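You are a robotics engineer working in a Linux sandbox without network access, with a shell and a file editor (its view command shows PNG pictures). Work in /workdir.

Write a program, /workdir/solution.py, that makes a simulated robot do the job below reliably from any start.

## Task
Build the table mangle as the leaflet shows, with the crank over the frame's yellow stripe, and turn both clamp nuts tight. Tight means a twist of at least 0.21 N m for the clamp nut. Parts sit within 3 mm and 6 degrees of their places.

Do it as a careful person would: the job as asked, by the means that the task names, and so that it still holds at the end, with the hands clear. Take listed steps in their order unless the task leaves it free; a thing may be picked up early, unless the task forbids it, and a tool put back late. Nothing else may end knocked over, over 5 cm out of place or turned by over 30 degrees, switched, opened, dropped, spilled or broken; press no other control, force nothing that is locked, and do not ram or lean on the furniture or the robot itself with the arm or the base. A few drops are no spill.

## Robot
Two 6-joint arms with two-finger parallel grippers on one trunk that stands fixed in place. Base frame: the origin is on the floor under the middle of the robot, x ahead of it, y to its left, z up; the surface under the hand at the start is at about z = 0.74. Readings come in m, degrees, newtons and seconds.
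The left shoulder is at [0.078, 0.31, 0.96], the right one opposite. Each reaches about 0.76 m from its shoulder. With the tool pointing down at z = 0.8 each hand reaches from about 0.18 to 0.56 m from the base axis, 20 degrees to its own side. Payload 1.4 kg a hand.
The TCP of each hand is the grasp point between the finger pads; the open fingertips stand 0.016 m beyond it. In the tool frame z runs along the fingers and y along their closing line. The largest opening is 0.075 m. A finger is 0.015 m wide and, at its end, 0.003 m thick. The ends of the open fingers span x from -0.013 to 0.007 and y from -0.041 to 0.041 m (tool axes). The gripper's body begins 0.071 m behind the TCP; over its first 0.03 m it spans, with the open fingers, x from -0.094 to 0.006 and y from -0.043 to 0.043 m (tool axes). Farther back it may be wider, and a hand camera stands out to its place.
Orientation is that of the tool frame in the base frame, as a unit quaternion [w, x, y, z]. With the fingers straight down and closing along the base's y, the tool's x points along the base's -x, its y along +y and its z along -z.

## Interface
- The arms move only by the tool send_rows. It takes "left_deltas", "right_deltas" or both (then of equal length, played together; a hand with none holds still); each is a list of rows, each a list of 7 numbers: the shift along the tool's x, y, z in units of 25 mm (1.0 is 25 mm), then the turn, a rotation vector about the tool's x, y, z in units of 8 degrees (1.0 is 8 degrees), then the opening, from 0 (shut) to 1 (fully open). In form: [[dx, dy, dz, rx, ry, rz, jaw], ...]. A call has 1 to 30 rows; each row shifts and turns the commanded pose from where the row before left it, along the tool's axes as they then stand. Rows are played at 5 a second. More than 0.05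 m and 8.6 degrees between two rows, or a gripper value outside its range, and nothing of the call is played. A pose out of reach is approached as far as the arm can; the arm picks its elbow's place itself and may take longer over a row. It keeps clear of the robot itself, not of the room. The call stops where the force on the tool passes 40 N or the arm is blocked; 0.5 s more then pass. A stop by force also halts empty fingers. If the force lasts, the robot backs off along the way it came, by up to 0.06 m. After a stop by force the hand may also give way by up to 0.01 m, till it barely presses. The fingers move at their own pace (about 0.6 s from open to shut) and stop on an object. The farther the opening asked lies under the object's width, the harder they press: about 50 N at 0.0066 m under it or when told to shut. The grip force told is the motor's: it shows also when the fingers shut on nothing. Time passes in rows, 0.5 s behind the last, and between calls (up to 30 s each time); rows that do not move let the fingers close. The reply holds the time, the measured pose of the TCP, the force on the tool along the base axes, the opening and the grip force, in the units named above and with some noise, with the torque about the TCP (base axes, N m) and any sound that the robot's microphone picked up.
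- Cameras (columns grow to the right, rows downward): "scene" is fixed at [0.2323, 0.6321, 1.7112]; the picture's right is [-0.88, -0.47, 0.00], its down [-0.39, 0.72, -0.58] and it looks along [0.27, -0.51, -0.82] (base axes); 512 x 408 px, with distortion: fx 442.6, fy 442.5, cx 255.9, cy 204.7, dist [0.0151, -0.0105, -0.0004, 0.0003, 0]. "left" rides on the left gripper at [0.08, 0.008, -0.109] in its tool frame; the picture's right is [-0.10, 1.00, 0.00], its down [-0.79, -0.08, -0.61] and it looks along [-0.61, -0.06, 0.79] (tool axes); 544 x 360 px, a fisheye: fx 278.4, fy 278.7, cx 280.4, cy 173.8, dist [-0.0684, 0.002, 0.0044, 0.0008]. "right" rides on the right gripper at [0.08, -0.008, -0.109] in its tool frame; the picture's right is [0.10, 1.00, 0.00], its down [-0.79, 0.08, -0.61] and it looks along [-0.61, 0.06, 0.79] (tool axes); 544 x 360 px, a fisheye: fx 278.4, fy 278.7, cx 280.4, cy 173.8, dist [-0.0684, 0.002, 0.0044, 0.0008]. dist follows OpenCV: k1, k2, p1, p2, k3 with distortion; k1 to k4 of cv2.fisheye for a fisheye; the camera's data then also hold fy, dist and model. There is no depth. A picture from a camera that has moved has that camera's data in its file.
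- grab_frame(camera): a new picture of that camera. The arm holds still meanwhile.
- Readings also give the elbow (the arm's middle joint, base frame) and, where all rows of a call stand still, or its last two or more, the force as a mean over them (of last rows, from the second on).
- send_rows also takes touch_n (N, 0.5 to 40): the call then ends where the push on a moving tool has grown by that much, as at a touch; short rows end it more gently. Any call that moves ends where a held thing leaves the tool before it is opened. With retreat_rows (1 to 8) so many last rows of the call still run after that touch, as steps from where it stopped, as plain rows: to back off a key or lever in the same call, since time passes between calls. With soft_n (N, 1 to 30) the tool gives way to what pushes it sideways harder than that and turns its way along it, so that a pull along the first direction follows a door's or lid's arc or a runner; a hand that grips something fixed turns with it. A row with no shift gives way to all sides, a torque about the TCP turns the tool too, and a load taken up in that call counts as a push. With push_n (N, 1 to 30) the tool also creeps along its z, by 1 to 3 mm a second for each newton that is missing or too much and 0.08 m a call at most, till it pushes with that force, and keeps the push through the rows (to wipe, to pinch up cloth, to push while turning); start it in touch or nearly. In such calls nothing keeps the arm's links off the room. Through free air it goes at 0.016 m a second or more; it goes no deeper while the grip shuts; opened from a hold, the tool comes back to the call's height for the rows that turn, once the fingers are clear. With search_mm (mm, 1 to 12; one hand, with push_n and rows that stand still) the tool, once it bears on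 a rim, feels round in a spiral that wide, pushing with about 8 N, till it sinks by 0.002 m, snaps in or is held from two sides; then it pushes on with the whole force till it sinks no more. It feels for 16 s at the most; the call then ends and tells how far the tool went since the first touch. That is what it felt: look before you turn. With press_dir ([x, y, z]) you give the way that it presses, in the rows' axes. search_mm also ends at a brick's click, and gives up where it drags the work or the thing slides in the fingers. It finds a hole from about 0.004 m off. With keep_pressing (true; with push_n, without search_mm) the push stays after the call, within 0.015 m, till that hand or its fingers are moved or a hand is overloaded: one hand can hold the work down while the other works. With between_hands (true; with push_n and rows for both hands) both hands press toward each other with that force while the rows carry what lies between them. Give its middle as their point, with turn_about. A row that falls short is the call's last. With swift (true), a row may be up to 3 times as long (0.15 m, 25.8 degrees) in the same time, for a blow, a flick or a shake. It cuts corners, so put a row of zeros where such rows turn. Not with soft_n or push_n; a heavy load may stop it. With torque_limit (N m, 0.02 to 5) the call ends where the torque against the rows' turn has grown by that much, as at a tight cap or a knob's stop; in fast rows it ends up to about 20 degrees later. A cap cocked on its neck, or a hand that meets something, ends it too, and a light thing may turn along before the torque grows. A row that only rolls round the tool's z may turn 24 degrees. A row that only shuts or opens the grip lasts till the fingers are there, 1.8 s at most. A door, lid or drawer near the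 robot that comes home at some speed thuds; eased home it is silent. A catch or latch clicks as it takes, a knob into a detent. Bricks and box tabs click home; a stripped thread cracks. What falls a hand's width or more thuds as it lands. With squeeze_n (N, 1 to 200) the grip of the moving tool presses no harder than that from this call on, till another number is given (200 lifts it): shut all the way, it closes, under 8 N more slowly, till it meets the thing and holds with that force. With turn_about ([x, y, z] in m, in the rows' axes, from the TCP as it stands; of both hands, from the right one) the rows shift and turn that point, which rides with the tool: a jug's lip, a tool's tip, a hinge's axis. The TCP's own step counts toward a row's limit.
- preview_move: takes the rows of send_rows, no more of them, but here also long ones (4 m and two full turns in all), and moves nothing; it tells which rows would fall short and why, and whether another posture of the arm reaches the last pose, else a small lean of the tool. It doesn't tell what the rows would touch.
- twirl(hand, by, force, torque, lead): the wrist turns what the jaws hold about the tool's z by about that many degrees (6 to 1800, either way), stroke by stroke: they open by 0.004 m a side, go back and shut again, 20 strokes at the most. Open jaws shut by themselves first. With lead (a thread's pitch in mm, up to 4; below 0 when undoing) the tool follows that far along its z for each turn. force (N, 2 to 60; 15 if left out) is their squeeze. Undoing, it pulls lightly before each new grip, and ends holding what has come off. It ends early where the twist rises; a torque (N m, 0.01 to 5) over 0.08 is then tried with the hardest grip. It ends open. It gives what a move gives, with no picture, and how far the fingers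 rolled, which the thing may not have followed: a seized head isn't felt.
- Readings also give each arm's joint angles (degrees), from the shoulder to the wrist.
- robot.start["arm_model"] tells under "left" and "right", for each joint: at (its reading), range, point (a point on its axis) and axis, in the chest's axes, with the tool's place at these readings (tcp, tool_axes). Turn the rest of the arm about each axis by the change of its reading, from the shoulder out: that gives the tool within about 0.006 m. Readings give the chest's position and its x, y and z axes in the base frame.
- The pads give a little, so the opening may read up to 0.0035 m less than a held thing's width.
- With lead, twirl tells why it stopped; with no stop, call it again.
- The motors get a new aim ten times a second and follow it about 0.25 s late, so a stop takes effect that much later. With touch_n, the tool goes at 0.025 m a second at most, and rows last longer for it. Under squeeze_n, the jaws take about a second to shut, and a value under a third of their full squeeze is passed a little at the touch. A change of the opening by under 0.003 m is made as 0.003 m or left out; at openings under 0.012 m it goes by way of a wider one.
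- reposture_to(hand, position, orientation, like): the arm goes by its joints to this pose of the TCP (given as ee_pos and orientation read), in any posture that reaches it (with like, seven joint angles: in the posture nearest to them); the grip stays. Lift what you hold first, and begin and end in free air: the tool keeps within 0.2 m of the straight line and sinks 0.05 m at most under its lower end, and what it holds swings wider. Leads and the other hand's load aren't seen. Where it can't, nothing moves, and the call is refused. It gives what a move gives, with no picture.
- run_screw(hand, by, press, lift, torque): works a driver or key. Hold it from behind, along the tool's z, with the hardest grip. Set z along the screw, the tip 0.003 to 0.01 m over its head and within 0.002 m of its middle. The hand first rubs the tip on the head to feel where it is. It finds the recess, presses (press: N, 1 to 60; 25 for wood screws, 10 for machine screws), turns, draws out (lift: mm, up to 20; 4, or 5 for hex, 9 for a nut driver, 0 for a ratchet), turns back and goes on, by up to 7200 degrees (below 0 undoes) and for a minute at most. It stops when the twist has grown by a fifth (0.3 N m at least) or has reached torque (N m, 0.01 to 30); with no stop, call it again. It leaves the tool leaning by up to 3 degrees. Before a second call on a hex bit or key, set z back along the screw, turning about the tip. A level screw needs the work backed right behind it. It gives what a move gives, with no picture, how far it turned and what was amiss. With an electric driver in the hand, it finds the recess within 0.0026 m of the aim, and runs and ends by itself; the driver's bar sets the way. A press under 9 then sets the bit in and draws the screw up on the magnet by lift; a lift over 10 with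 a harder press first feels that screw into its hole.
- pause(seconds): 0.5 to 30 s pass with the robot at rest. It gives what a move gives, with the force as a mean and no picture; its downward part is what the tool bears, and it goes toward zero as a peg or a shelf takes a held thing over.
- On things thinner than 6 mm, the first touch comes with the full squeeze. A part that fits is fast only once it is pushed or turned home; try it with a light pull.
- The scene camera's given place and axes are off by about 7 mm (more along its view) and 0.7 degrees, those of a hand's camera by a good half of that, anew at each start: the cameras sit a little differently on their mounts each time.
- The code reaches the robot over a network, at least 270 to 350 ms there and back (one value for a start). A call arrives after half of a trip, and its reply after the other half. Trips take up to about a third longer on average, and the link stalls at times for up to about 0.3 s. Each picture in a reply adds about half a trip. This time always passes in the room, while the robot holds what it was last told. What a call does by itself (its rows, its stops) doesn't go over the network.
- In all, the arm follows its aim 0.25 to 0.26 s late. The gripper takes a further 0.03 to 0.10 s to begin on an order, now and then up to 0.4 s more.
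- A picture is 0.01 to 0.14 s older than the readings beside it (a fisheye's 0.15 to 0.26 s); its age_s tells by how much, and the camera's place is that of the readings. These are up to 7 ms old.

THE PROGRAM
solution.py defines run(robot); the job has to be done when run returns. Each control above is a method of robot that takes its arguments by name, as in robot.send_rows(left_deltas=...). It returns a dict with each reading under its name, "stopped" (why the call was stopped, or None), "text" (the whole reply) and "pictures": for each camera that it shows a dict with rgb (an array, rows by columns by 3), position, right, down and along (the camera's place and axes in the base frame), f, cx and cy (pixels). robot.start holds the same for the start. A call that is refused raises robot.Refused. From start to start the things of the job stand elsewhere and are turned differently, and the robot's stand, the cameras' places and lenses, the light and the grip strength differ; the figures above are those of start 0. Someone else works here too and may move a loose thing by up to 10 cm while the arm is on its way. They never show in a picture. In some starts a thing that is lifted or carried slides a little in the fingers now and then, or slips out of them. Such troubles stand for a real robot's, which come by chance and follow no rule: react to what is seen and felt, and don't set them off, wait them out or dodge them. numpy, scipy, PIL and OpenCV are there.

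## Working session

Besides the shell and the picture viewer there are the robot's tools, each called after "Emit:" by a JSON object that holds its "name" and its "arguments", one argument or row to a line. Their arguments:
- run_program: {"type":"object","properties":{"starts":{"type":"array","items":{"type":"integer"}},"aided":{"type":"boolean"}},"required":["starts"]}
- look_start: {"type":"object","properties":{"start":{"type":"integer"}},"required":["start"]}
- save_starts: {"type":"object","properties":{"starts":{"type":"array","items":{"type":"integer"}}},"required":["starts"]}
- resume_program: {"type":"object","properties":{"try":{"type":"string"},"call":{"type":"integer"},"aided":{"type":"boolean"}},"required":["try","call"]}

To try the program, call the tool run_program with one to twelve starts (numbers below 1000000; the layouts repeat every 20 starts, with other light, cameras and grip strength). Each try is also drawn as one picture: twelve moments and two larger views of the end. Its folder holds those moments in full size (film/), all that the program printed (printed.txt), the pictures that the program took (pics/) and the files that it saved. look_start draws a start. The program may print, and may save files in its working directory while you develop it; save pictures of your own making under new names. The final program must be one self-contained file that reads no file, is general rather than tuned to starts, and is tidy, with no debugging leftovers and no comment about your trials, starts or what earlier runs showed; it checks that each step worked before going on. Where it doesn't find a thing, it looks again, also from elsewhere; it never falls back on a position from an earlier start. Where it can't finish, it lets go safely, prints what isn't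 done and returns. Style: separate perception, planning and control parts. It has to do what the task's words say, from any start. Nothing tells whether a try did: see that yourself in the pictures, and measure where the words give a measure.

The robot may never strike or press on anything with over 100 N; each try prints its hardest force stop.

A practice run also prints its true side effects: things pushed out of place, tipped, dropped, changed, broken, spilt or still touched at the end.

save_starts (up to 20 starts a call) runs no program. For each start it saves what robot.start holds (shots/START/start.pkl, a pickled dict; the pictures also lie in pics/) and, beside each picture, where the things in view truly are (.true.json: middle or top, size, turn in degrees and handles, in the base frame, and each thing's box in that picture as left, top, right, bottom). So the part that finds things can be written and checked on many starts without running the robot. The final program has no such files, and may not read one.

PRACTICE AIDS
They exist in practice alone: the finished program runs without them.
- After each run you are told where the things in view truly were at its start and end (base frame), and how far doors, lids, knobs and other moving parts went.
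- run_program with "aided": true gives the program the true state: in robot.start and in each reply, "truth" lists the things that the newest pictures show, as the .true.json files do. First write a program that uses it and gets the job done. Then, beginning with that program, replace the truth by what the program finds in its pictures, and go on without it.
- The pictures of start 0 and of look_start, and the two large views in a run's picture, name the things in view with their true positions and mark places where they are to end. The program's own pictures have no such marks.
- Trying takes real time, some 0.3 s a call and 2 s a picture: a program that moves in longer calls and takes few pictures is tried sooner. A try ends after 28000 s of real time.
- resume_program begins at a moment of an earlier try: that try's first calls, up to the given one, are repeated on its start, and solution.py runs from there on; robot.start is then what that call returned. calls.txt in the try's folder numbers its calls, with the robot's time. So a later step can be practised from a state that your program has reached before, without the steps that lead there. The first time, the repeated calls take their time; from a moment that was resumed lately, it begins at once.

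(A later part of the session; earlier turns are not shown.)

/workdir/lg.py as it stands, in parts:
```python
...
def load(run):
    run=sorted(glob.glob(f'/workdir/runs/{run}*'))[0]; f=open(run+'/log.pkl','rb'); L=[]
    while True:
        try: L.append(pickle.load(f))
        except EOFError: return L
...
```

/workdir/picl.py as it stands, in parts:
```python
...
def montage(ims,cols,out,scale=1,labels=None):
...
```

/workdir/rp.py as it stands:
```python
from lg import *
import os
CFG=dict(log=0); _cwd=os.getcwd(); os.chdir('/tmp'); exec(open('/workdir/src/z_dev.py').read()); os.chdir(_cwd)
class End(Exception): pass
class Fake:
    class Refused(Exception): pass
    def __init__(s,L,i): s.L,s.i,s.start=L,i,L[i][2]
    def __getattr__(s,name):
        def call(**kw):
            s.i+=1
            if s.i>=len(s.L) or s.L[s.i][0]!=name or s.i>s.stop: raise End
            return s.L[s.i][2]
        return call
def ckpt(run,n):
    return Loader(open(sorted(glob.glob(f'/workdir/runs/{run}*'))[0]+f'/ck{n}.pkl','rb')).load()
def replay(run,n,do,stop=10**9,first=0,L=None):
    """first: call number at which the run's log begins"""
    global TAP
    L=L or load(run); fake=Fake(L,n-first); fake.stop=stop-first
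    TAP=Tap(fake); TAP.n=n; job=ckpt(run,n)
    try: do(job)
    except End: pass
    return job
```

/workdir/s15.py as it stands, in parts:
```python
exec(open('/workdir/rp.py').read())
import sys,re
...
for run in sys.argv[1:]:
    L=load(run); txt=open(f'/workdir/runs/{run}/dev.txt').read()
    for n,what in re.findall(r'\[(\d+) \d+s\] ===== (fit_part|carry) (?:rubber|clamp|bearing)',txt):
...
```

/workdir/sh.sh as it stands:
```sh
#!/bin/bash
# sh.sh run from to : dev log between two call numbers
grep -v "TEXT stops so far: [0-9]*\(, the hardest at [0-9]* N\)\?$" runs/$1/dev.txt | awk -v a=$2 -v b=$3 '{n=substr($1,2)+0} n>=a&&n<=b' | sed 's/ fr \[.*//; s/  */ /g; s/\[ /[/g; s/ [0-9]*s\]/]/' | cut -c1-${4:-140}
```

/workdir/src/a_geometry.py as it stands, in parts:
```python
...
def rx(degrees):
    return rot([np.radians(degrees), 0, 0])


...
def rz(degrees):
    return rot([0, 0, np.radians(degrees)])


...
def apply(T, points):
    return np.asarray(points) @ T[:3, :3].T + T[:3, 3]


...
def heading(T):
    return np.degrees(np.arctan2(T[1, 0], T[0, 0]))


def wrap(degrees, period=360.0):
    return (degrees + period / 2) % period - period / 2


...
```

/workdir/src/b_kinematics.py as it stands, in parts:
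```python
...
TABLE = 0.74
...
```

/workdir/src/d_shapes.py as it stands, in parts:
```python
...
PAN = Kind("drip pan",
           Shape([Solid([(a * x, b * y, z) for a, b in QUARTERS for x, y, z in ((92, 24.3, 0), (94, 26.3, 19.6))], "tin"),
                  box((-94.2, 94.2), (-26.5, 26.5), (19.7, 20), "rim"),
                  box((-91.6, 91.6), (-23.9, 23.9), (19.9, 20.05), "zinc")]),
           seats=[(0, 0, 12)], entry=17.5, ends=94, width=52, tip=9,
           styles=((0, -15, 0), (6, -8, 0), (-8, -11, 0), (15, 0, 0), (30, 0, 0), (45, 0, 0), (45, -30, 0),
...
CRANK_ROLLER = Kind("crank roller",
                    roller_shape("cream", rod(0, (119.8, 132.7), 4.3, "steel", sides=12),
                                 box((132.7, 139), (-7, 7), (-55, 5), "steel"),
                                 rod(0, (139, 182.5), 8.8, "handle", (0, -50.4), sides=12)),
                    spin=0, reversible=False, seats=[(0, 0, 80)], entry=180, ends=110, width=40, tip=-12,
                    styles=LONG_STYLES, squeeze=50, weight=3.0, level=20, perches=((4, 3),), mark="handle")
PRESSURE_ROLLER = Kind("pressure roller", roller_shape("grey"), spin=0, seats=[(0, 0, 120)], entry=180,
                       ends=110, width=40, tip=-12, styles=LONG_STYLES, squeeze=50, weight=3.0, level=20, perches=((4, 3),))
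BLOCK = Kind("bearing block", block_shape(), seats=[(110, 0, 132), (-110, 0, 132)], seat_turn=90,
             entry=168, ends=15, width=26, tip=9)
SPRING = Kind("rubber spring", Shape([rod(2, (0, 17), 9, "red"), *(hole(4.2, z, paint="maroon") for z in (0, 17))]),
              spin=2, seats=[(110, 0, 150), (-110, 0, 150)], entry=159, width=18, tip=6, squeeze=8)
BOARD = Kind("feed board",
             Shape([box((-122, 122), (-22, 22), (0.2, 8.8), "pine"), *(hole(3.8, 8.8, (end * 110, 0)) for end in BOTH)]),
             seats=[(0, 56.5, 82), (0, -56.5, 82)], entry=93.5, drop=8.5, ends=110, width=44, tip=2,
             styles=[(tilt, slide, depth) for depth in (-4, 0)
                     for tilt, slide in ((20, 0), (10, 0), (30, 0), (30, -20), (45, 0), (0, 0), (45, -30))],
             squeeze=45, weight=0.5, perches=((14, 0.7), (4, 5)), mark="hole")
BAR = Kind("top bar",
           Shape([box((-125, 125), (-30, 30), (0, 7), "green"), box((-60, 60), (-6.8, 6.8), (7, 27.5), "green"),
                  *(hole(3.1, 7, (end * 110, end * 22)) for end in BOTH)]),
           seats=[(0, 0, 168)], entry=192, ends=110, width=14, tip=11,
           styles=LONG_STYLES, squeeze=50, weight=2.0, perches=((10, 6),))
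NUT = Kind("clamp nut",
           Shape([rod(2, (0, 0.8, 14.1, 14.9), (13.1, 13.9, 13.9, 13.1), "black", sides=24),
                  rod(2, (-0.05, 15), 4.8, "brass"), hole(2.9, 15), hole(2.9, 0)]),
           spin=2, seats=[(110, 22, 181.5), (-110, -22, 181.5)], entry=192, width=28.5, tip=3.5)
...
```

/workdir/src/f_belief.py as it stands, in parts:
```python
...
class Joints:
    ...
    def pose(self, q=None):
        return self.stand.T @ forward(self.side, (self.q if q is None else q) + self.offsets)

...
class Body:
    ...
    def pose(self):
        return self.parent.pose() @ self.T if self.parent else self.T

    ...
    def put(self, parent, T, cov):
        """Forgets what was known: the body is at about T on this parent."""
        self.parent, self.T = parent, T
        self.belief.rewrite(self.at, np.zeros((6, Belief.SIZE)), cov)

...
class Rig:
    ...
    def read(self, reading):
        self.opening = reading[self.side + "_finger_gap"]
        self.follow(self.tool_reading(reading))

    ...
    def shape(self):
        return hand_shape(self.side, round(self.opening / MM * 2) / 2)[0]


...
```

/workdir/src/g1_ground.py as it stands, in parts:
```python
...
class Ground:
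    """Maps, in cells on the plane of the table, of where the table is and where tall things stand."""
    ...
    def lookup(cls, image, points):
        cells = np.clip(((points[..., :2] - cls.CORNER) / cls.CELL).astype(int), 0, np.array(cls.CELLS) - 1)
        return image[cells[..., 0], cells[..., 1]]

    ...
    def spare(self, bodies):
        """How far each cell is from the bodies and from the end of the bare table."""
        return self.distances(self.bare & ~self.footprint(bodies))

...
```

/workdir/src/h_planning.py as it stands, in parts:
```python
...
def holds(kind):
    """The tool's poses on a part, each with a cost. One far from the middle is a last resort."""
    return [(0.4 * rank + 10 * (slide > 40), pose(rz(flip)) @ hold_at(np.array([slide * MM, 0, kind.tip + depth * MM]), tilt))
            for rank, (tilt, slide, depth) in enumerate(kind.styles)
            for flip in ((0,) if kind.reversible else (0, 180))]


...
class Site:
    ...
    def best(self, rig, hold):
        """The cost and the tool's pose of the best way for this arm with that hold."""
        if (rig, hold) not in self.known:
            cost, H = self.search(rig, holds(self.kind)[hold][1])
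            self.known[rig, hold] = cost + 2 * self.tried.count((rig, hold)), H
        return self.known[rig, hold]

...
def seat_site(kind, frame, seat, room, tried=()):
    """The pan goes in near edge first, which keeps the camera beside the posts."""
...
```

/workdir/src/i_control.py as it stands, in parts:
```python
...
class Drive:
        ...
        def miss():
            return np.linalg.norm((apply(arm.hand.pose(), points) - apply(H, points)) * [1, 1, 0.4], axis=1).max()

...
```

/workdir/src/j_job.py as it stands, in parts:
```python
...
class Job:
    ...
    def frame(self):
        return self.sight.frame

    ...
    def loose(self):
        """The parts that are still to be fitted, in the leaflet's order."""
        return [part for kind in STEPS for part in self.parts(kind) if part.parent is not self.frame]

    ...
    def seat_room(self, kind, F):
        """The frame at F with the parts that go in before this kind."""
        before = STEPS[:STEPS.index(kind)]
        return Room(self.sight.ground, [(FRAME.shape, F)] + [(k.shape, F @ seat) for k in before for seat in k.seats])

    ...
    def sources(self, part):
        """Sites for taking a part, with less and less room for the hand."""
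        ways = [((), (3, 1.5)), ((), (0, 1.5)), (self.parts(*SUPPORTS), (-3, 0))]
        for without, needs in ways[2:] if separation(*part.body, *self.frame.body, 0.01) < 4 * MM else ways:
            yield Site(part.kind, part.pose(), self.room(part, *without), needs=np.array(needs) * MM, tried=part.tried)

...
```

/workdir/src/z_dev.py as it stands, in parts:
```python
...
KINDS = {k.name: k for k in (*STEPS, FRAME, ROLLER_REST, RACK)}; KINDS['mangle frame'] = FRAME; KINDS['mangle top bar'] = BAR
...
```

View /workdir/runs/047_start78/film.png

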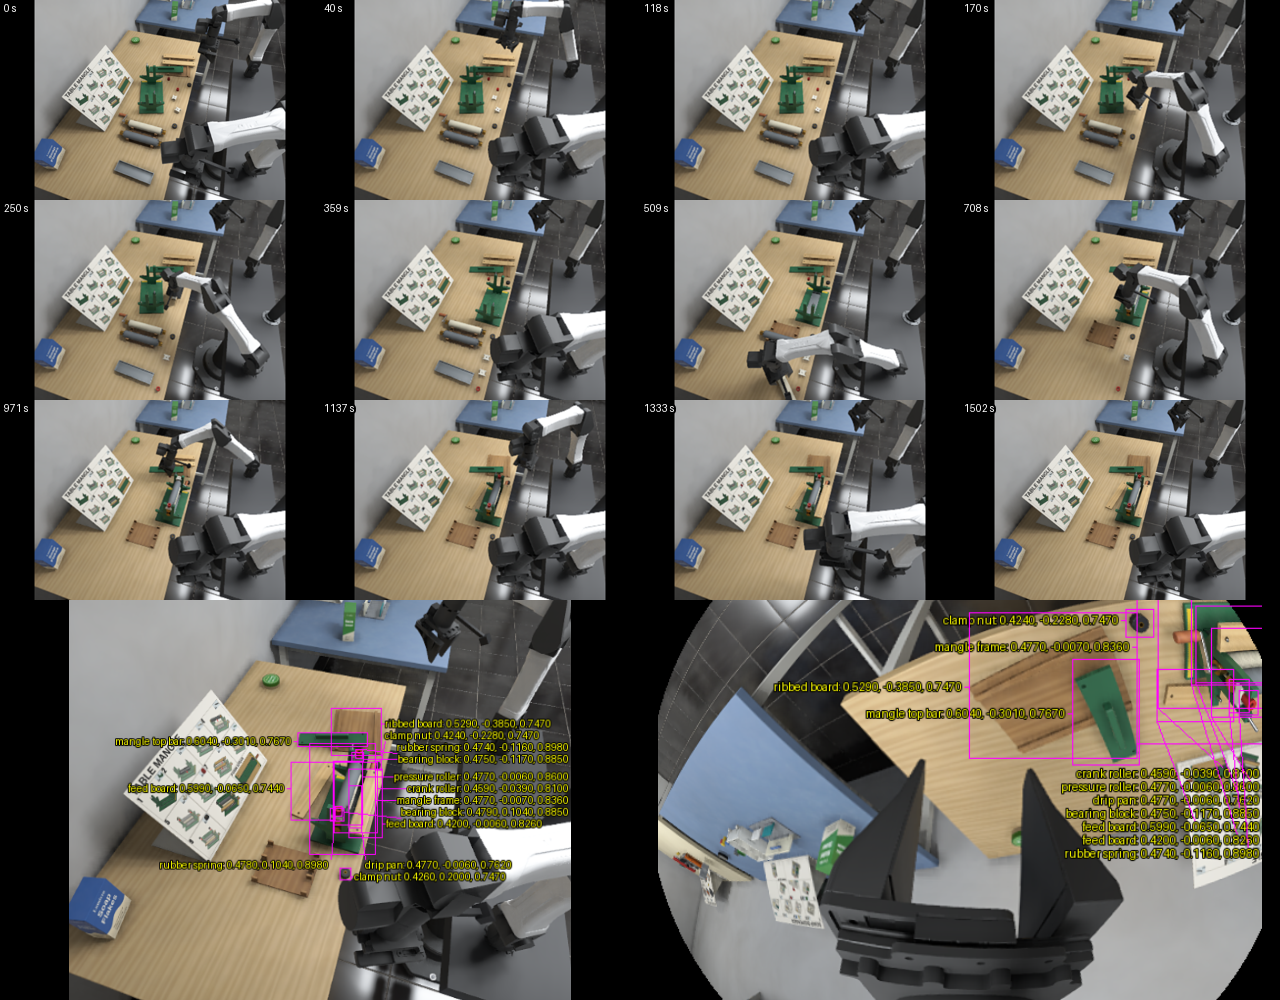

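```bash
cd /workdir && ./sh.sh 047_start78 376 412 170 | grep -v "jaws\|align\| rub \|rest\|home\|spot . frame\|turn_to" | head -14; ls runs/047_start78/ck* | sed 's/.*ck//' | tr '\n' ' '; cat > q3.py <<'E'
exec(open('rp.py').read())
import time
def say(*a): pass
TAP=None
job=ckpt('047_start78',409); part=job.loose()[0]; print(part.pose()[:3,3]*1e3,heading(part.pose()))
F=job.frame.pose()
for tilt in (0,15,30,45,55):
  for slide in (-30,-60,-85,-105):
    BOARD.styles=[(tilt,slide,0)]; holds.cache_clear()
    r=[]
    for src in job.sources(part): r.append([round(src.best(a,0)[0],1) for a in job.arms])
    seat=seat_site(BOARD,F,part.seat,job.seat_room(BOARD,F))
    print(tilt,slide,r,'seat',[round(seat.best(a,0)[0],1) for a in job.arms])
E
python q3.py | sed 's/np.float64//g'
```

```text
[378] spot r feed board True sc 0.50 n 202 su 3.5 mo [1.6 -2.1 1.7 -0.3 -0.6 -0.1] / sc 0.69 n 202 su 1.5 mo [5.4 -2. 0.3 -0.1 -0.5 -0.2] err [4.3 -1.4 0.5]
[382] spot r feed board True sc 0.66 n 291 su 1.3 err [2. -0.8 0.5]
[382] insert right right (30, -20, -4) cost 11.7
[383] STOPPED stopped in row 23 (right hand): the held thing left the tool; the commanded pose is now the measured one
[383] TEXT heard: thud | stopped in row 23 (right hand): the held thing left the tool; the commanded pose is now the measured one
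[383] SETBACK the right arm was stopped: stopped in row 23 (right hand): the held thing left the tool; the commanded pose is now the measured one
[385] survey
[407] close_ups feed board
[409] stock feed 0.90/0.44,0.34 1,0
[409] ===== fit_part feed board
[409] offset [101.4 -81.1] ends [59.3 82.3 -82.9] [57. 50.2 -81.1]
[409] SETBACK no way to bring a feed board
[409] survey
102.pkl 123.pkl 160.pkl 202.pkl 227.pkl 248.pkl 26.pkl 273.pkl 296.pkl 333.pkl 352.pkl 375.pkl 39.pkl 409.pkl 433.pkl 459.pkl 481.pkl 503.pkl 525.pkl 55.pkl 68.pkl 83.pkl 89.pkl [599.9 -65.5 739.9] 80.72454897911719
0 -30 [[inf, inf], [inf, inf], [inf, inf]] seat [inf, inf]
0 -60 [[inf, inf], [inf, inf], [inf, inf]] seat [inf, inf]
0 -85 [[inf, inf], [inf, inf], [inf, inf]] seat [inf, inf]
0 -105 [[inf, inf], [inf, inf], [inf, inf]] seat [inf, inf]
15 -30 [[inf, inf], [inf, inf], [inf, inf]] seat [inf, inf]
15 -60 [[inf, inf], [inf, inf], [inf, inf]] seat [inf, inf]
15 -85 [[inf, inf], [inf, inf], [inf, inf]] seat [inf, inf]
15 -105 [[inf, inf], [inf, inf], [inf, inf]] seat [inf, inf]
30 -30 [[inf, inf], [inf, inf], [inf, inf]] seat [(6.0), (5.0)]
30 -60 [[inf, inf], [inf, inf], [inf, inf]] seat [(3.0), (3.9)]
30 -85 [[inf, inf], [inf, inf], [inf, inf]] seat [inf, inf]
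30 -105 [[inf, (4.8)], [inf, (4.0)], [inf, (4.0)]] seat [inf, inf]
45 -30 [[inf, inf], [inf, inf], [inf, inf]] seat [inf, inf]
45 -60 [[inf, inf], [inf, inf], [inf, inf]] seat [inf, inf]
45 -85 [[inf, inf], [inf, inf], [inf, inf]] seat [inf, inf]
45 -105 [[inf, inf], [inf, inf], [inf, inf]] seat [inf, inf]
55 -30 [[inf, inf], [inf, inf], [inf, inf]] seat [inf, inf]
55 -60 [[inf, inf], [inf, inf], [inf, inf]] seat [inf, inf]
55 -85 [[inf, inf], [inf, inf], [inf, inf]] seat [inf, inf]
55 -105 [[inf, inf], [inf, inf], [inf, inf]] seat [inf, inf]
```

```bash
cd /workdir && cat > q4.py <<'E'
# coverage of dropped parts
exec(open('/workdir/rp.py').read())
import time,re,sys
def say(*a): pass
TAP=None
EXTRA={BOARD:[(30,-60,0),(15,-105,0),(30,-105,0),(45,-100,0),(0,-105,0),(45,-60,0),(15,-70,0),(30,100,0),(45,90,0),(60,-30,2),(60,-100,2)],
 PRESSURE_ROLLER:[(30,-50,0),(45,-50,0),(15,-50,0),(30,-75,0),(45,-75,0),(60,-20,0),(45,60,0),(30,60,0)],
 CRANK_ROLLER:[(30,-50,0),(45,-50,0),(15,-50,0),(30,-75,0),(45,-75,0),(60,-20,0),(45,60,0),(30,60,0)],
 BAR:[(30,-48,0),(45,-48,0),(15,-48,0),(60,-20,0),(60,-48,0),(45,50,0),(30,50,0)],
 PAN:[(30,-75,0),(45,-75,0),(15,-75,0),(60,-20,0),(60,-70,0)],
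 SPRING:[(60,0,0),(70,0,0)],BLOCK:[(60,0,0),(70,0,0)],NUT:[(60,0,0),(70,0,0)]}
rnd=np.random.default_rng(1)
for name in sys.argv[1:]:
    kind=KINDS[name]; n0=len(kind.styles); kind.styles=list(kind.styles)+EXTRA[kind]; holds.cache_clear(); per=len(holds(kind))//len(kind.styles); R=[]; miss=[]
    for run in ('047_start78','047_start90','047_start72','047_start73','047_start77','047_start88','047_start95','047_start83'):
        n=int(re.findall(r'\[(\d+) \d+s\] ===== fit_part '+name,open(f'runs/{run}/dev.txt').read())[0]); job=ckpt(run,n); part=job.loose()[0]
        room=job.room(part); F=job.frame.pose(); spare=room.ground.spare(room.obstacles); k=0
        while k<25:
            T=pose(rz(heading(F)+rnd.normal()*40)@rx(78*(kind is CRANK_ROLLER)),(F[0,3]+rnd.normal()*.1,F[1,3]+rnd.normal()*.2,TABLE+kind.level))
            if Ground.lookup(spare,apply(T,kind.shape.probes)).min()<.003: continue
            k+=1; part.put(None,T,np.zeros((6,6))); src=list(job.sources(part))[-1]
            ok=[any(src.best(a,h*per+j)[1] is not None for a in job.arms for j in range(per)) for h in range(len(kind.styles))]
            R.append(ok)
            if not any(ok): miss.append((*np.round((T[:2,3]-F[:2,3])*100).astype(int).tolist(),round(wrap(heading(T)-heading(F),180))))
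    R=np.array(R); have=R[:,:n0].any(1); print(name,'now %.2f'%have.mean(),end=' ')
    for _ in range(4):
        j=np.argmax((R&~have[:,None]).sum(0)); have|=R[:,j]; print(kind.styles[j],'%.2f'%have.mean(),end=' ')
    print('\n   ',miss[:14],flush=True)
E
export OMP_NUM_THREADS=1 OPENBLAS_NUM_THREADS=1
timeout 570 python q4.py "feed board" "drip pan" "rubber spring" "clamp nut" > /tmp/a.txt 2>&1 & timeout 570 python q4.py "pressure roller" "top bar" "crank roller" "bearing block" > /tmp/b.txt 2>&1; wait; cat /tmp/a.txt /tmp/b.txt
```

```text
feed board now 0.58 (45, -100, 0) 0.65 (30, -105, 0) 0.69 (45, -60, 0) 0.69 (30, -60, 0) 0.70 
    [(12, -6, 10), (25, -20, 25), (18, -6, 27), (15, -10, 17), (18, 1, 8), (26, -2, 16), (17, -8, 38), (22, 7, -31), (16, 4, -20), (20, -9, 13), (20, 3, -44), (12, 46, 4), (13, 43, 16), (28, 5, -14)]
drip pan now 0.56 (45, -75, 0) 0.65 (30, -75, 0) 0.67 (15, -75, 0) 0.68 (0, -15, 0) 0.68 
    [(23, -4, 56), (23, 3, 35), (16, -14, -11), (15, -4, 1), (17, 2, 44), (20, 2, 48), (16, -5, 14), (14, -13, 22), (19, 5, -39), (13, -7, 12), (13, -16, 20), (17, -10, 7), (23, 1, 53), (20, 5, 32)]
rubber spring now 0.93 (15, 0, 0) 0.93 (15, 0, 0) 0.93 (15, 0, 0) 0.93 (15, 0, 0) 0.93 
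    [(12, 7, 18), (27, -14, -45), (12, -3, -7), (24, 2, 68), (10, 7, -76), (14, -4, 16), (-6, -15, -24), (9, 4, -12), (18, -8, -57), (8, -7, 37), (10, -1, -89), (17, 3, -36), (9, -11, 8), (24, 7, 32)]
Traceback (most recent call last):
  File "/workdir/q4.py", line 16, in <module>
    n=int(re.findall(r'\[(\d+) \d+s\] ===== fit_part '+name,open(f'runs/{run}/dev.txt').read())[0]); job=ckpt(run,n); part=job.loose()[0]
          ~~~~~~~~~~~~~~~~~~~~~~~~~~~~~~~~~~~~~~~~~~~~~~~~~~~~~~~~~~~~~~~~~~~~~~~~~~~~~~~~~~~~~^^^
IndexError: list index out of range
pressure roller now 0.90 (45, -75, 0) 0.93 (15, -50, 0) 0.94 (0, 3, 0) 0.94 (0, 3, 0) 0.94 
    [(25, -20, 25), (18, -6, 27), (26, -2, 16), (22, 7, -31), (16, 4, -20), (20, -9, 13), (20, 3, -44), (32, -15, -4), (28, 5, -14), (39, -28, 10), (22, -6, 27), (30, -44, -2), (20, -5, 17)]
Traceback (most recent call last):
  File "/workdir/q4.py", line 16, in <module>
    n=int(re.findall(r'\[(\d+) \d+s\] ===== fit_part '+name,open(f'runs/{run}/dev.txt').read())[0]); job=ckpt(run,n); part=job.loose()[0]
          ~~~~~~~~~~~~~~~~~~~~~~~~~~~~~~~~~~~~~~~~~~~~~~~~~~~~~~~~~~~~~~~~~~~~~~~~~~~~~~~~~~~~~^^^
IndexError: list index out of range
```

```bash
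cd /workdir && ./sh.sh 047_start77 166 200 170 | grep -v "jaws\|spot . frame\|turn_to" | head -24; echo; ./sh.sh 047_start95 150 180 170 | grep -v "jaws\|spot . frame\|turn_to" | head -22
```

```text
[167] spot l drip pan True sc 0.48 n 1012 su 1.3 / sc 0.48 n 1012 su 0.6 err [-0.8 0.8 -0.3]
[167] offset [1.1 -0.1] ends [-1.1 -0.1 -0.1] [-1.1 -0.1 -0.4] [-1.1 -0.1 -0.2] [-1.1 -0.1 -0.4]
[167] spot l drip pan True sc 0.48 n 1012 su 1.3 / sc 0.48 n 1012 su 0.6 err [-0.8 0.8 -0.3]
[167] DONE drip pan (array([-1. , -0.1, 22. ]), 1, 0)
[167] ===== fit_part crank roller
[167] offset [417.9 -56. ] ends [-363.1 206.8 -56. ] [-103.5 -9.6 -57. ]
[167] ===== carry crank roller left (10, 0, 0) cost 2.6
[167] take crank roller left (10, 0, 0) cost 2.6
[170] spot l crank roller True sc 0.61 n 278 su 1.7 
[172] align 1 calls, miss [0.4 -0.6 -0.6]
[175] spot l crank roller True sc 0.60 n 170 su 1.1 
[175] set_down left left (10, 0, 0) cost 2.6
[178] spot l crank roller True sc 0.49 n 171 su 0.7 / sc 0.33 n 189 su 1.7 
[179] lower [4. 1.8 7.4]
[180] SETBACK something lies where a crank roller was to be set down
[180] put_aside left
[180] set_down left left (10, 0, 0) cost 0.8
[182] spot l crank roller False sc 0.13 n 166 su 3.4 mo [0. 0.2 -0. -0. 0.7 -0.8] / sc 0.27 n 178 su 2.2 mo [0.1 5.8 -4.1 -0.8 -4.1 -8.8] 
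[183] lower [2. 0.6 3.2]
[183] let_go left
[187] spot l crank roller True sc 0.73 n 264 su 2.3 
[187] ===== fit_part crank roller
[187] offset [603. -59.8] ends [-592.3 112.9 -59.8] [-473. -82.8 -60. ]
[187] take crank roller left (0, 3, 0) cost 4.5

[151] spot l drip pan True sc 0.50 n 903 su 2.7 / sc 0.48 n 846 su 0.8 err [-1.2 0.8 -0.4]
[151] offset [1. 0.1] ends [-0.9 -0.2 -1.2] [-1. -0.2 -0.6] [-0.9 0.2 -0.5] [-1. 0.2 0.1]
[151] spot l drip pan True sc 0.50 n 903 su 2.7 / sc 0.48 n 846 su 0.8 err [-1.2 0.8 -0.4]
[151] DONE drip pan (array([-1. , 0.2, 22. ]), 0, 0)
[151] ===== fit_part crank roller
[151] offset [385.4 -56.4] ends [132.9 -176.8 -56.4] [383.2 41.1 -56.9]
[151] ===== carry crank roller left (0, 3, 0) cost 1.9
[151] take crank roller left (0, 3, 0) cost 1.9
[154] spot l crank roller True sc 0.71 n 299 su 3.1 mo [0.8 -1.6 1.8 -0.1 -0.3 -0.1] 
[156] align 1 calls, miss [-0.2 -1.2 -0.6]
[159] spot l crank roller True sc 0.49 n 156 su 1.1 / sc 0.64 n 153 su 0.5 mo [0.7 -1.1 0.8 -1.8 -0. -0.2] 
[159] set_down left left (0, 3, 0) cost 1.9
[162] spot l crank roller True sc 0.62 n 158 su 1.4 
[163] lower [-1.2 -0.5 13.3]
[164] SETBACK something lies where a crank roller was to be set down
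[164] put_aside left
[164] set_down left left (0, 3, 0) cost 0.3
[166] spot l crank roller True sc 0.17 n 157 su 2.0 / sc 0.58 n 150 su 1.5 mo [0.1 2.5 -0.9 0.1 -3.2 -8.8] 
[167] lower [8.4 -2.9 2.7]
[167] let_go left
[171] spot l crank roller True sc 0.66 n 267 su 2.4 
[171] ===== fit_part crank roller
```

```bash
cd /workdir && python - <<'E'
exec(open('rp.py').read())
for run,a,b in (('047_start95',153,172),('047_start77',169,188)):
    L=load(run)
    for i in range(a,b):
        if L[i][0]=='grab_frame': print(i,[(t['centre'],t['yaw'],t['tilt']) for t in L[i][2]['truth'] if t['name']=='crank roller'])
        else: print(i,L[i][2]['left_ee_pos'],L[i][2]['left_ft_force'],end=' | ') if i in(163,167,179,183) else 0
fs=[f'runs/047_start95/o{n}_roller.jpg' for n in (159,162,166)]+[f'runs/047_start77/o{n}_roller.jpg' for n in (175,178,182)]
montage([cv2.resize(cv2.imread(f)[...,::-1],(480,400)) for f in fs],3,'v/a.png',1.0,labels=[f[5:] for f in fs])
E
```

```text
154 [([0.482, 0.358, 0.759], 2.0, 70)]
159 [([0.479, 0.357, 0.793], 2.0, 70)]
162 [([0.359, 0.562, 0.81], -45.0, 69)]
163 [0.3469, 0.5958, 0.7846] [-1.4, 0.4, 7.7] | 166 [([0.458, 0.285, 0.806], 1.0, 71)]
167 [0.4358, 0.2945, 0.772] [2.8, -1.1, 2.4] | 171 [([0.469, 0.278, 0.763], -2.0, 98)]
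170 [([0.583, 0.209, 0.759], 8.0, 70)]
175 [([0.575, 0.209, 0.785], 8.0, 70)]
178 [([0.497, 0.418, 0.813], -30.0, 70)]
179 [0.478, 0.4542, 0.7759] [-0.3, 0.0, 0.5] | 182 [([0.494, 0.49, 0.812], -30.0, 72)]
183 [0.4758, 0.5278, 0.7724] [2.7, 0.0, 0.6] | 187 [([0.498, 0.493, 0.756], -30.0, 77)]
```

View /workdir/v/a.png

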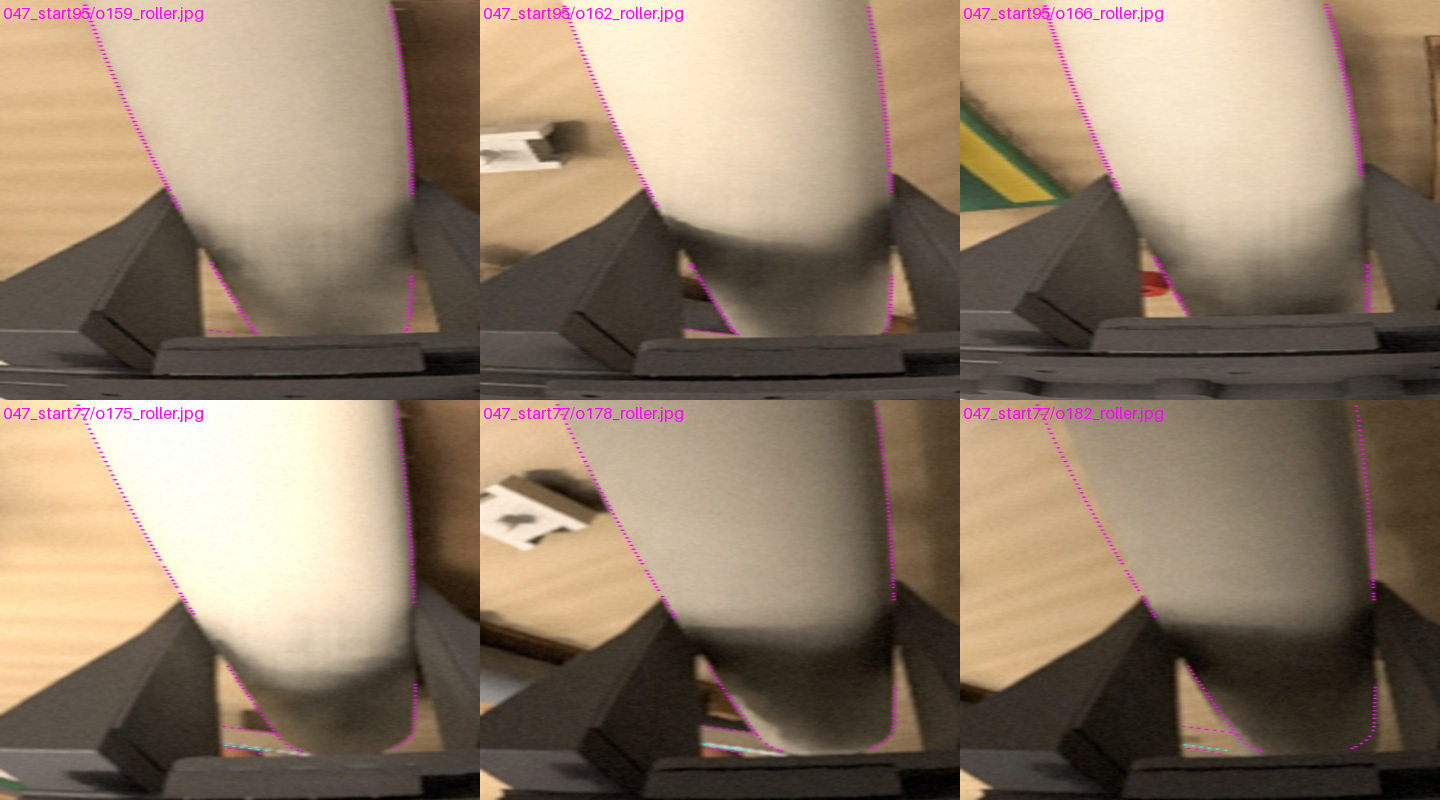

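```bash
cd /workdir && ./sh.sh 047_start95 180 275 150 | grep -v "jaws\|spot . frame\|turn_to" | head -64; echo; ./sh.sh 047_start76 362 410 170 | grep -v "jaws\|spot . frame\|turn_to" | head -30
```

```text
[181] spot l crank roller True sc 0.51 n 227 su 1.7 / sc 0.41 n 181 su 1.5 
[182] lower [-0. -2.6 3.3]
[182] let_go left
[186] spot l crank roller True sc 0.69 n 243 su 1.3 
[186] take crank roller left (0, 3, 0) cost 3.4
[189] spot l crank roller True sc 0.69 n 221 su 0.9 
[193] spot l crank roller True sc 0.74 n 154 su 0.2 
[193] insert left left (0, 3, 0) cost 3.4
[197] spot l crank roller True sc 0.72 n 157 su 0.3 
[198] align 1 calls, miss [0.2 -0.2 -0. ] [0.2 -0.2 1. ]
[199] spot l crank roller True sc 0.49 n 158 su 1.7 / sc 0.62 n 153 su 0.5 mo [-0.9 -1.5 0.5 -1.2 -0.4 -0.9] 
[200] rest [-1.7 -1.8 -6.3] [-0.5 -1.6 -5. ]
[202] home [-2.4 -3.1 7.1] [3. -2.1 14.7]
[202] slide_down False [-2.4 -3.1 71.1] [3. -2.1 78.6]
[205] spot l crank roller True sc 0.31 n 152 su 1.8 / sc 0.50 n 148 su 0.8 mo [0.3 0.4 -0.1 0.3 1.3 5.6] 
[206] spot r crank roller False sc 0.31 n 183 su 5.4 mo [1.7 1.4 -2.2 -39.6 -0.5 0.4] / sc 0.29 n 173 su 1.5 
[208] align 2 calls, miss [0. -1.1 0.3] [-0.2 -1.2 0.9]
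[209] spot l crank roller True sc 0.48 n 149 su 1.4 / sc 0.69 n 149 su 0.6 mo [-0. -2.1 1. 1.4 -0.2 -0.2] 
[210] spot r crank roller True sc 0.32 n 185 su 3.3 mo [0.5 -0.6 -0.2 -29.4 -0.1 0.3] / sc 0.44 n 156 su 1.6 mo [0.1 4.2 -3.1 13.1 1.7 2.8] 
[211] align 1 calls, miss [-0.4 0.9 -0.6] [-0.7 0.8 -0.9]
[212] spot l crank roller True sc 0.54 n 148 su 1.4 / sc 0.67 n 148 su 0.8 mo [-0.6 -2.3 2.3 -1. -1.1 -1.3] 
[213] spot r crank roller True sc 0.37 n 154 su 3.6 mo [0.4 1.8 -1.2 3.3 0.5 1. ] / sc 0.45 n 153 su 1.1 mo [0.2 2.2 -2.1 6.8 1.4 1.3] 
[214] rest [-2.7 -1.7 -7.1] [-1.7 -1.5 -5.5]
[218] home [1.4 -0.9 24.3] [0.5 -0.9 31.5]
[218] slide_down False [1.4 -0.9 27.3] [0.5 -0.9 34.5]
[222] spot l crank roller True sc 0.68 n 150 su 1.6 
[223] spot r crank roller True sc 0.38 n 144 su 0.9 / sc 0.40 n 145 su 0.5 
[225] align 2 calls, miss [0.7 0.5 1.3] [1. 0.6 1.4]
[226] spot l crank roller True sc 0.76 n 149 su 1.2 
[227] spot r crank roller True sc 0.40 n 152 su 1.7 / sc 0.42 n 150 su 0.6 
[228] align 1 calls, miss [0.4 -1.7 -0.3] [-0.3 -1.8 -0.2]
[229] spot l crank roller True sc 0.74 n 149 su 0.7 
[230] spot r crank roller True sc 0.40 n 158 su 1.0 / sc 0.43 n 149 su 0.8 
[231] rest [-2.3 -2.3 -8.1] [-2. -2.3 -5.7]
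[235] home [1. -0.6 24.5] [-0. -0.6 31.8]
[235] slide_down False [1. -0.6 27.5] [-0. -0.6 34.8]
[238] spot l crank roller True sc 0.61 n 149 su 0.9 
[239] spot r crank roller True sc 0.41 n 147 su 1.3 / sc 0.41 n 153 su 2.0 
[240] align 1 calls, miss [1.3 -0.3 -0.8] [1.2 -0.3 -0.2]
[241] spot l crank roller True sc 0.80 n 149 su 0.6 
[242] spot r crank roller True sc 0.40 n 152 su 2.2 / sc 0.40 n 150 su 0.5 
[243] align 1 calls, miss [0.3 -1.3 -0.7] [1.6 -1.1 -0.2]
[244] spot l crank roller True sc 0.81 n 148 su 0.5 
[245] spot r crank roller True sc 0.41 n 154 su 0.8 / sc 0.42 n 151 su 0.6 
[246] rest [-1.4 -1. -7.7] [-0.8 -0.9 -6. ]
[250] home [0.3 -0.8 24. ] [-0.3 -0.8 31.9]
[250] slide_down False [0.3 -0.8 27. ] [-0.3 -0.8 34.9]
[252] SETBACK a crank roller doesn't go in
[252] put_aside left
[253] set_down left left (0, 3, 0) cost 0.4
[257] spot l crank roller True sc 0.70 n 148 su 0.6 
[258] lower [3.6 -0.1 -13.1]
[258] let_go left
[262] spot l crank roller True sc 0.11 n 202 su 5.1 mo [-5. -7.4 -5.8 0.3 -3.1 2.7] / sc 0.76 n 194 su 2.7 mo [-5.3 -10.7 -11.6 -1.7 0.2 -0.1] 
[262] ===== fit_part crank roller
[262] offset [341.3 -58.6] ends [107. 37.8 -58.7] [290.5 -179.1 -58.6]
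[262] take crank roller left (8, 18, 0) cost 4.6
[264] spot l crank roller True sc 0.85 n 200 su 1.3 
[266] align 1 calls, miss [0.2 -0.1 0.2]
[269] spot l crank roller True sc 0.64 n 179 su 0.4 
[269] insert left left (8, 18, 0) cost 4.6
[273] spot l crank roller True sc 0.65 n 176 su 0.6 
[274] align 1 calls, miss [-0.1 -0.2 2.1] [-0.6 -0.2 3. ]
[275] spot l crank roller True sc 0.68 n 176 su 0.4 

[363] spot r feed board True sc 0.72 n 207 su 1.5 err [3. -2.7 0.5]
[363] insert right right (20, 0, -4) cost 3.9
[367] spot r feed board True sc 0.03 n 206 su 0.4 / sc 0.43 n 217 su 3.0 mo [-1.4 -0.8 2.7 0.1 20.5 -0.1] err [4.2 2.6 1.4]
[370] align 3 calls, miss [1.4 2.7 -3.9] [2.3 2.6 -5.4]
[371] spot r feed board False sc 0.08 n 214 su 0.7 / sc 0.20 n 262 su 2.2 mo [6.4 -1.1 -1. 5. 9.3 -1.5] err [3.9 2.6 5.6]
[371] SETBACK a feed board has shifted in the fingers
[371] put_aside right
[371] set_down right right (20, 0, -4) cost 0.5
[375] spot r feed board False sc 0.11 n 241 su 1.8 / sc 0.22 n 154 su 3.9 mo [-5.3 -4.7 -3.4 8.2 14. 17. ] err [1.7 -7.4 4.2]
[376] lower [-7.5 -9.1 4.9]
[376] let_go right
[380] spot r feed board True sc 0.36 n 214 su 1.9 / sc 0.54 n 211 su 2.1 mo [1.1 4.3 2.5 -0. -0.8 1.2] err [2.3 -5.5 2.3]
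[380] ===== fit_part feed board
[380] offset [728.7 -79.2] ends [545.2 69.3 -79.2] [714.2 -144.7 -81.5]
[380] take feed board right (20, 0, 0) cost 4.6
[382] spot r feed board True sc 0.72 n 221 su 1.4 err [2.6 -5.1 2.2]
[384] align 1 calls, miss [-0.1 -0.7 0.5]
[387] spot r feed board True sc 0.67 n 210 su 0.4 err [3.6 -3.7 3.8]
[387] insert right right (20, 0, 0) cost 4.6
[391] spot r feed board False sc 0.03 n 206 su 0.6 / sc 0.10 n 211 su 5.1 mo [4.8 -1.2 3.3 -19.4 28.1 -0.8] err [2.7 3.6 -0.3]
[391] SETBACK a feed board has shifted in the fingers
[391] put_aside right
[391] set_down right right (20, 0, 0) cost 0.2
[394] spot r feed board False sc 0.05 n 210 su 0.8 / sc 0.18 n 175 su 4.2 mo [2.3 -3.2 11.5 -0.8 -14.6 13.8] err [2.9 -5.9 2.4]
[395] lower [-7.8 -10.6 0.9]
[395] let_go right
[399] spot r feed board True sc 0.62 n 236 su 2.8 err [1. -5.6 1.4]
[399] ===== fit_part feed board
[399] offset [732.5 -80.3] ends [554.9 62.9 -80.3] [717.1 -149.3 -82.2]
[399] take feed board right (30, 0, 0) cost 6.0
```

```bash
cd /workdir && python - <<'E'
exec(open('rp.py').read())
L=load('047_start76')
for i in list(range(363,372))+list(range(387,392)):
    r=L[i][2]
    if L[i][0]=='grab_frame': print(i,[(t['centre'],t['yaw'],t['tilt']) for t in r['truth'] if t['name']=='feed board'])
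    else: print(i,len(L[i][1]['right_deltas']),r['right_ee_pos'],r['right_ft_force'],r['right_finger_gap'],r['right_grip_force'],r['right_joint angles'])
montage([L[i][2]['pictures']['right']['rgb'] for i in (363,367,371,387,391,394)],3,'v/a.png',.95,labels=list('363 367 371 387 391 394'.split()))
E
```

```text
363 [([0.456, -0.438, 0.795], 10.0, 1), ([0.377, -0.005, 0.826], 89.0, 0)]
364 30 [0.4974, -0.0385, 0.9799] [-2.3, -0.4, -1.4] 0.0431 49.9 [28.8, 49.6, 0.0, 33.7, 78.5, 71.5, -55.0]
365 7 [0.4975, -0.0372, 0.976] [1.0, 0.1, -0.6] 0.0431 49.8 [29.0, 50.3, 0.0, 33.3, 78.6, 71.7, -55.2]
366 30 [0.4773, -0.0109, 0.8874] [1.0, 1.2, 8.0] 0.0429 49.2 [33.5, 48.0, 0.0, 57.5, 58.9, 74.6, -51.8]
367 [([0.48, -0.016, 0.87], 89.0, 25), ([0.377, -0.005, 0.826], 89.0, 0)]
368 30 [0.4874, -0.0039, 0.8541] [2.1, -0.1, 3.0] 0.0429 49.6 [26.4, 43.1, 0.0, 80.2, 30.4, 51.8, -52.3]
369 1 [0.4871, -0.0037, 0.8536] [1.2, -0.6, 2.0] 0.0429 50.3 [26.4, 43.1, 0.0, 80.2, 30.4, 51.9, -52.2]
370 17 [0.4866, -0.0059, 0.8545] [1.1, 0.8, 1.1] 0.0429 49.6 [26.6, 43.0, 0.0, 79.7, 31.7, 53.1, -52.7]
371 [([0.49, -0.005, 0.832], 90.0, 28), ([0.377, -0.005, 0.826], 89.0, 0)]
387 [([0.437, -0.63, 0.778], -15.0, 1), ([0.377, -0.005, 0.826], 89.0, 0)]
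388 30 [0.5142, -0.0262, 0.99] [-4.8, -2.1, -2.3] 0.0429 50.0 [29.3, 51.3, 0.0, 29.3, 76.5, 72.1, -56.0]
389 10 [0.5011, -0.0352, 0.9796] [1.4, 0.7, -0.8] 0.0429 49.8 [29.0, 50.6, 0.0, 32.2, 78.5, 71.8, -55.4]
390 30 [0.4753, -0.0093, 0.8776] [0.6, -0.9, -0.5] 0.0429 49.6 [33.3, 48.9, 0.0, 58.1, 58.2, 73.2, -51.9]
391 [([0.479, -0.016, 0.855], 90.0, 32), ([0.377, -0.005, 0.826], 89.0, 0)]
```

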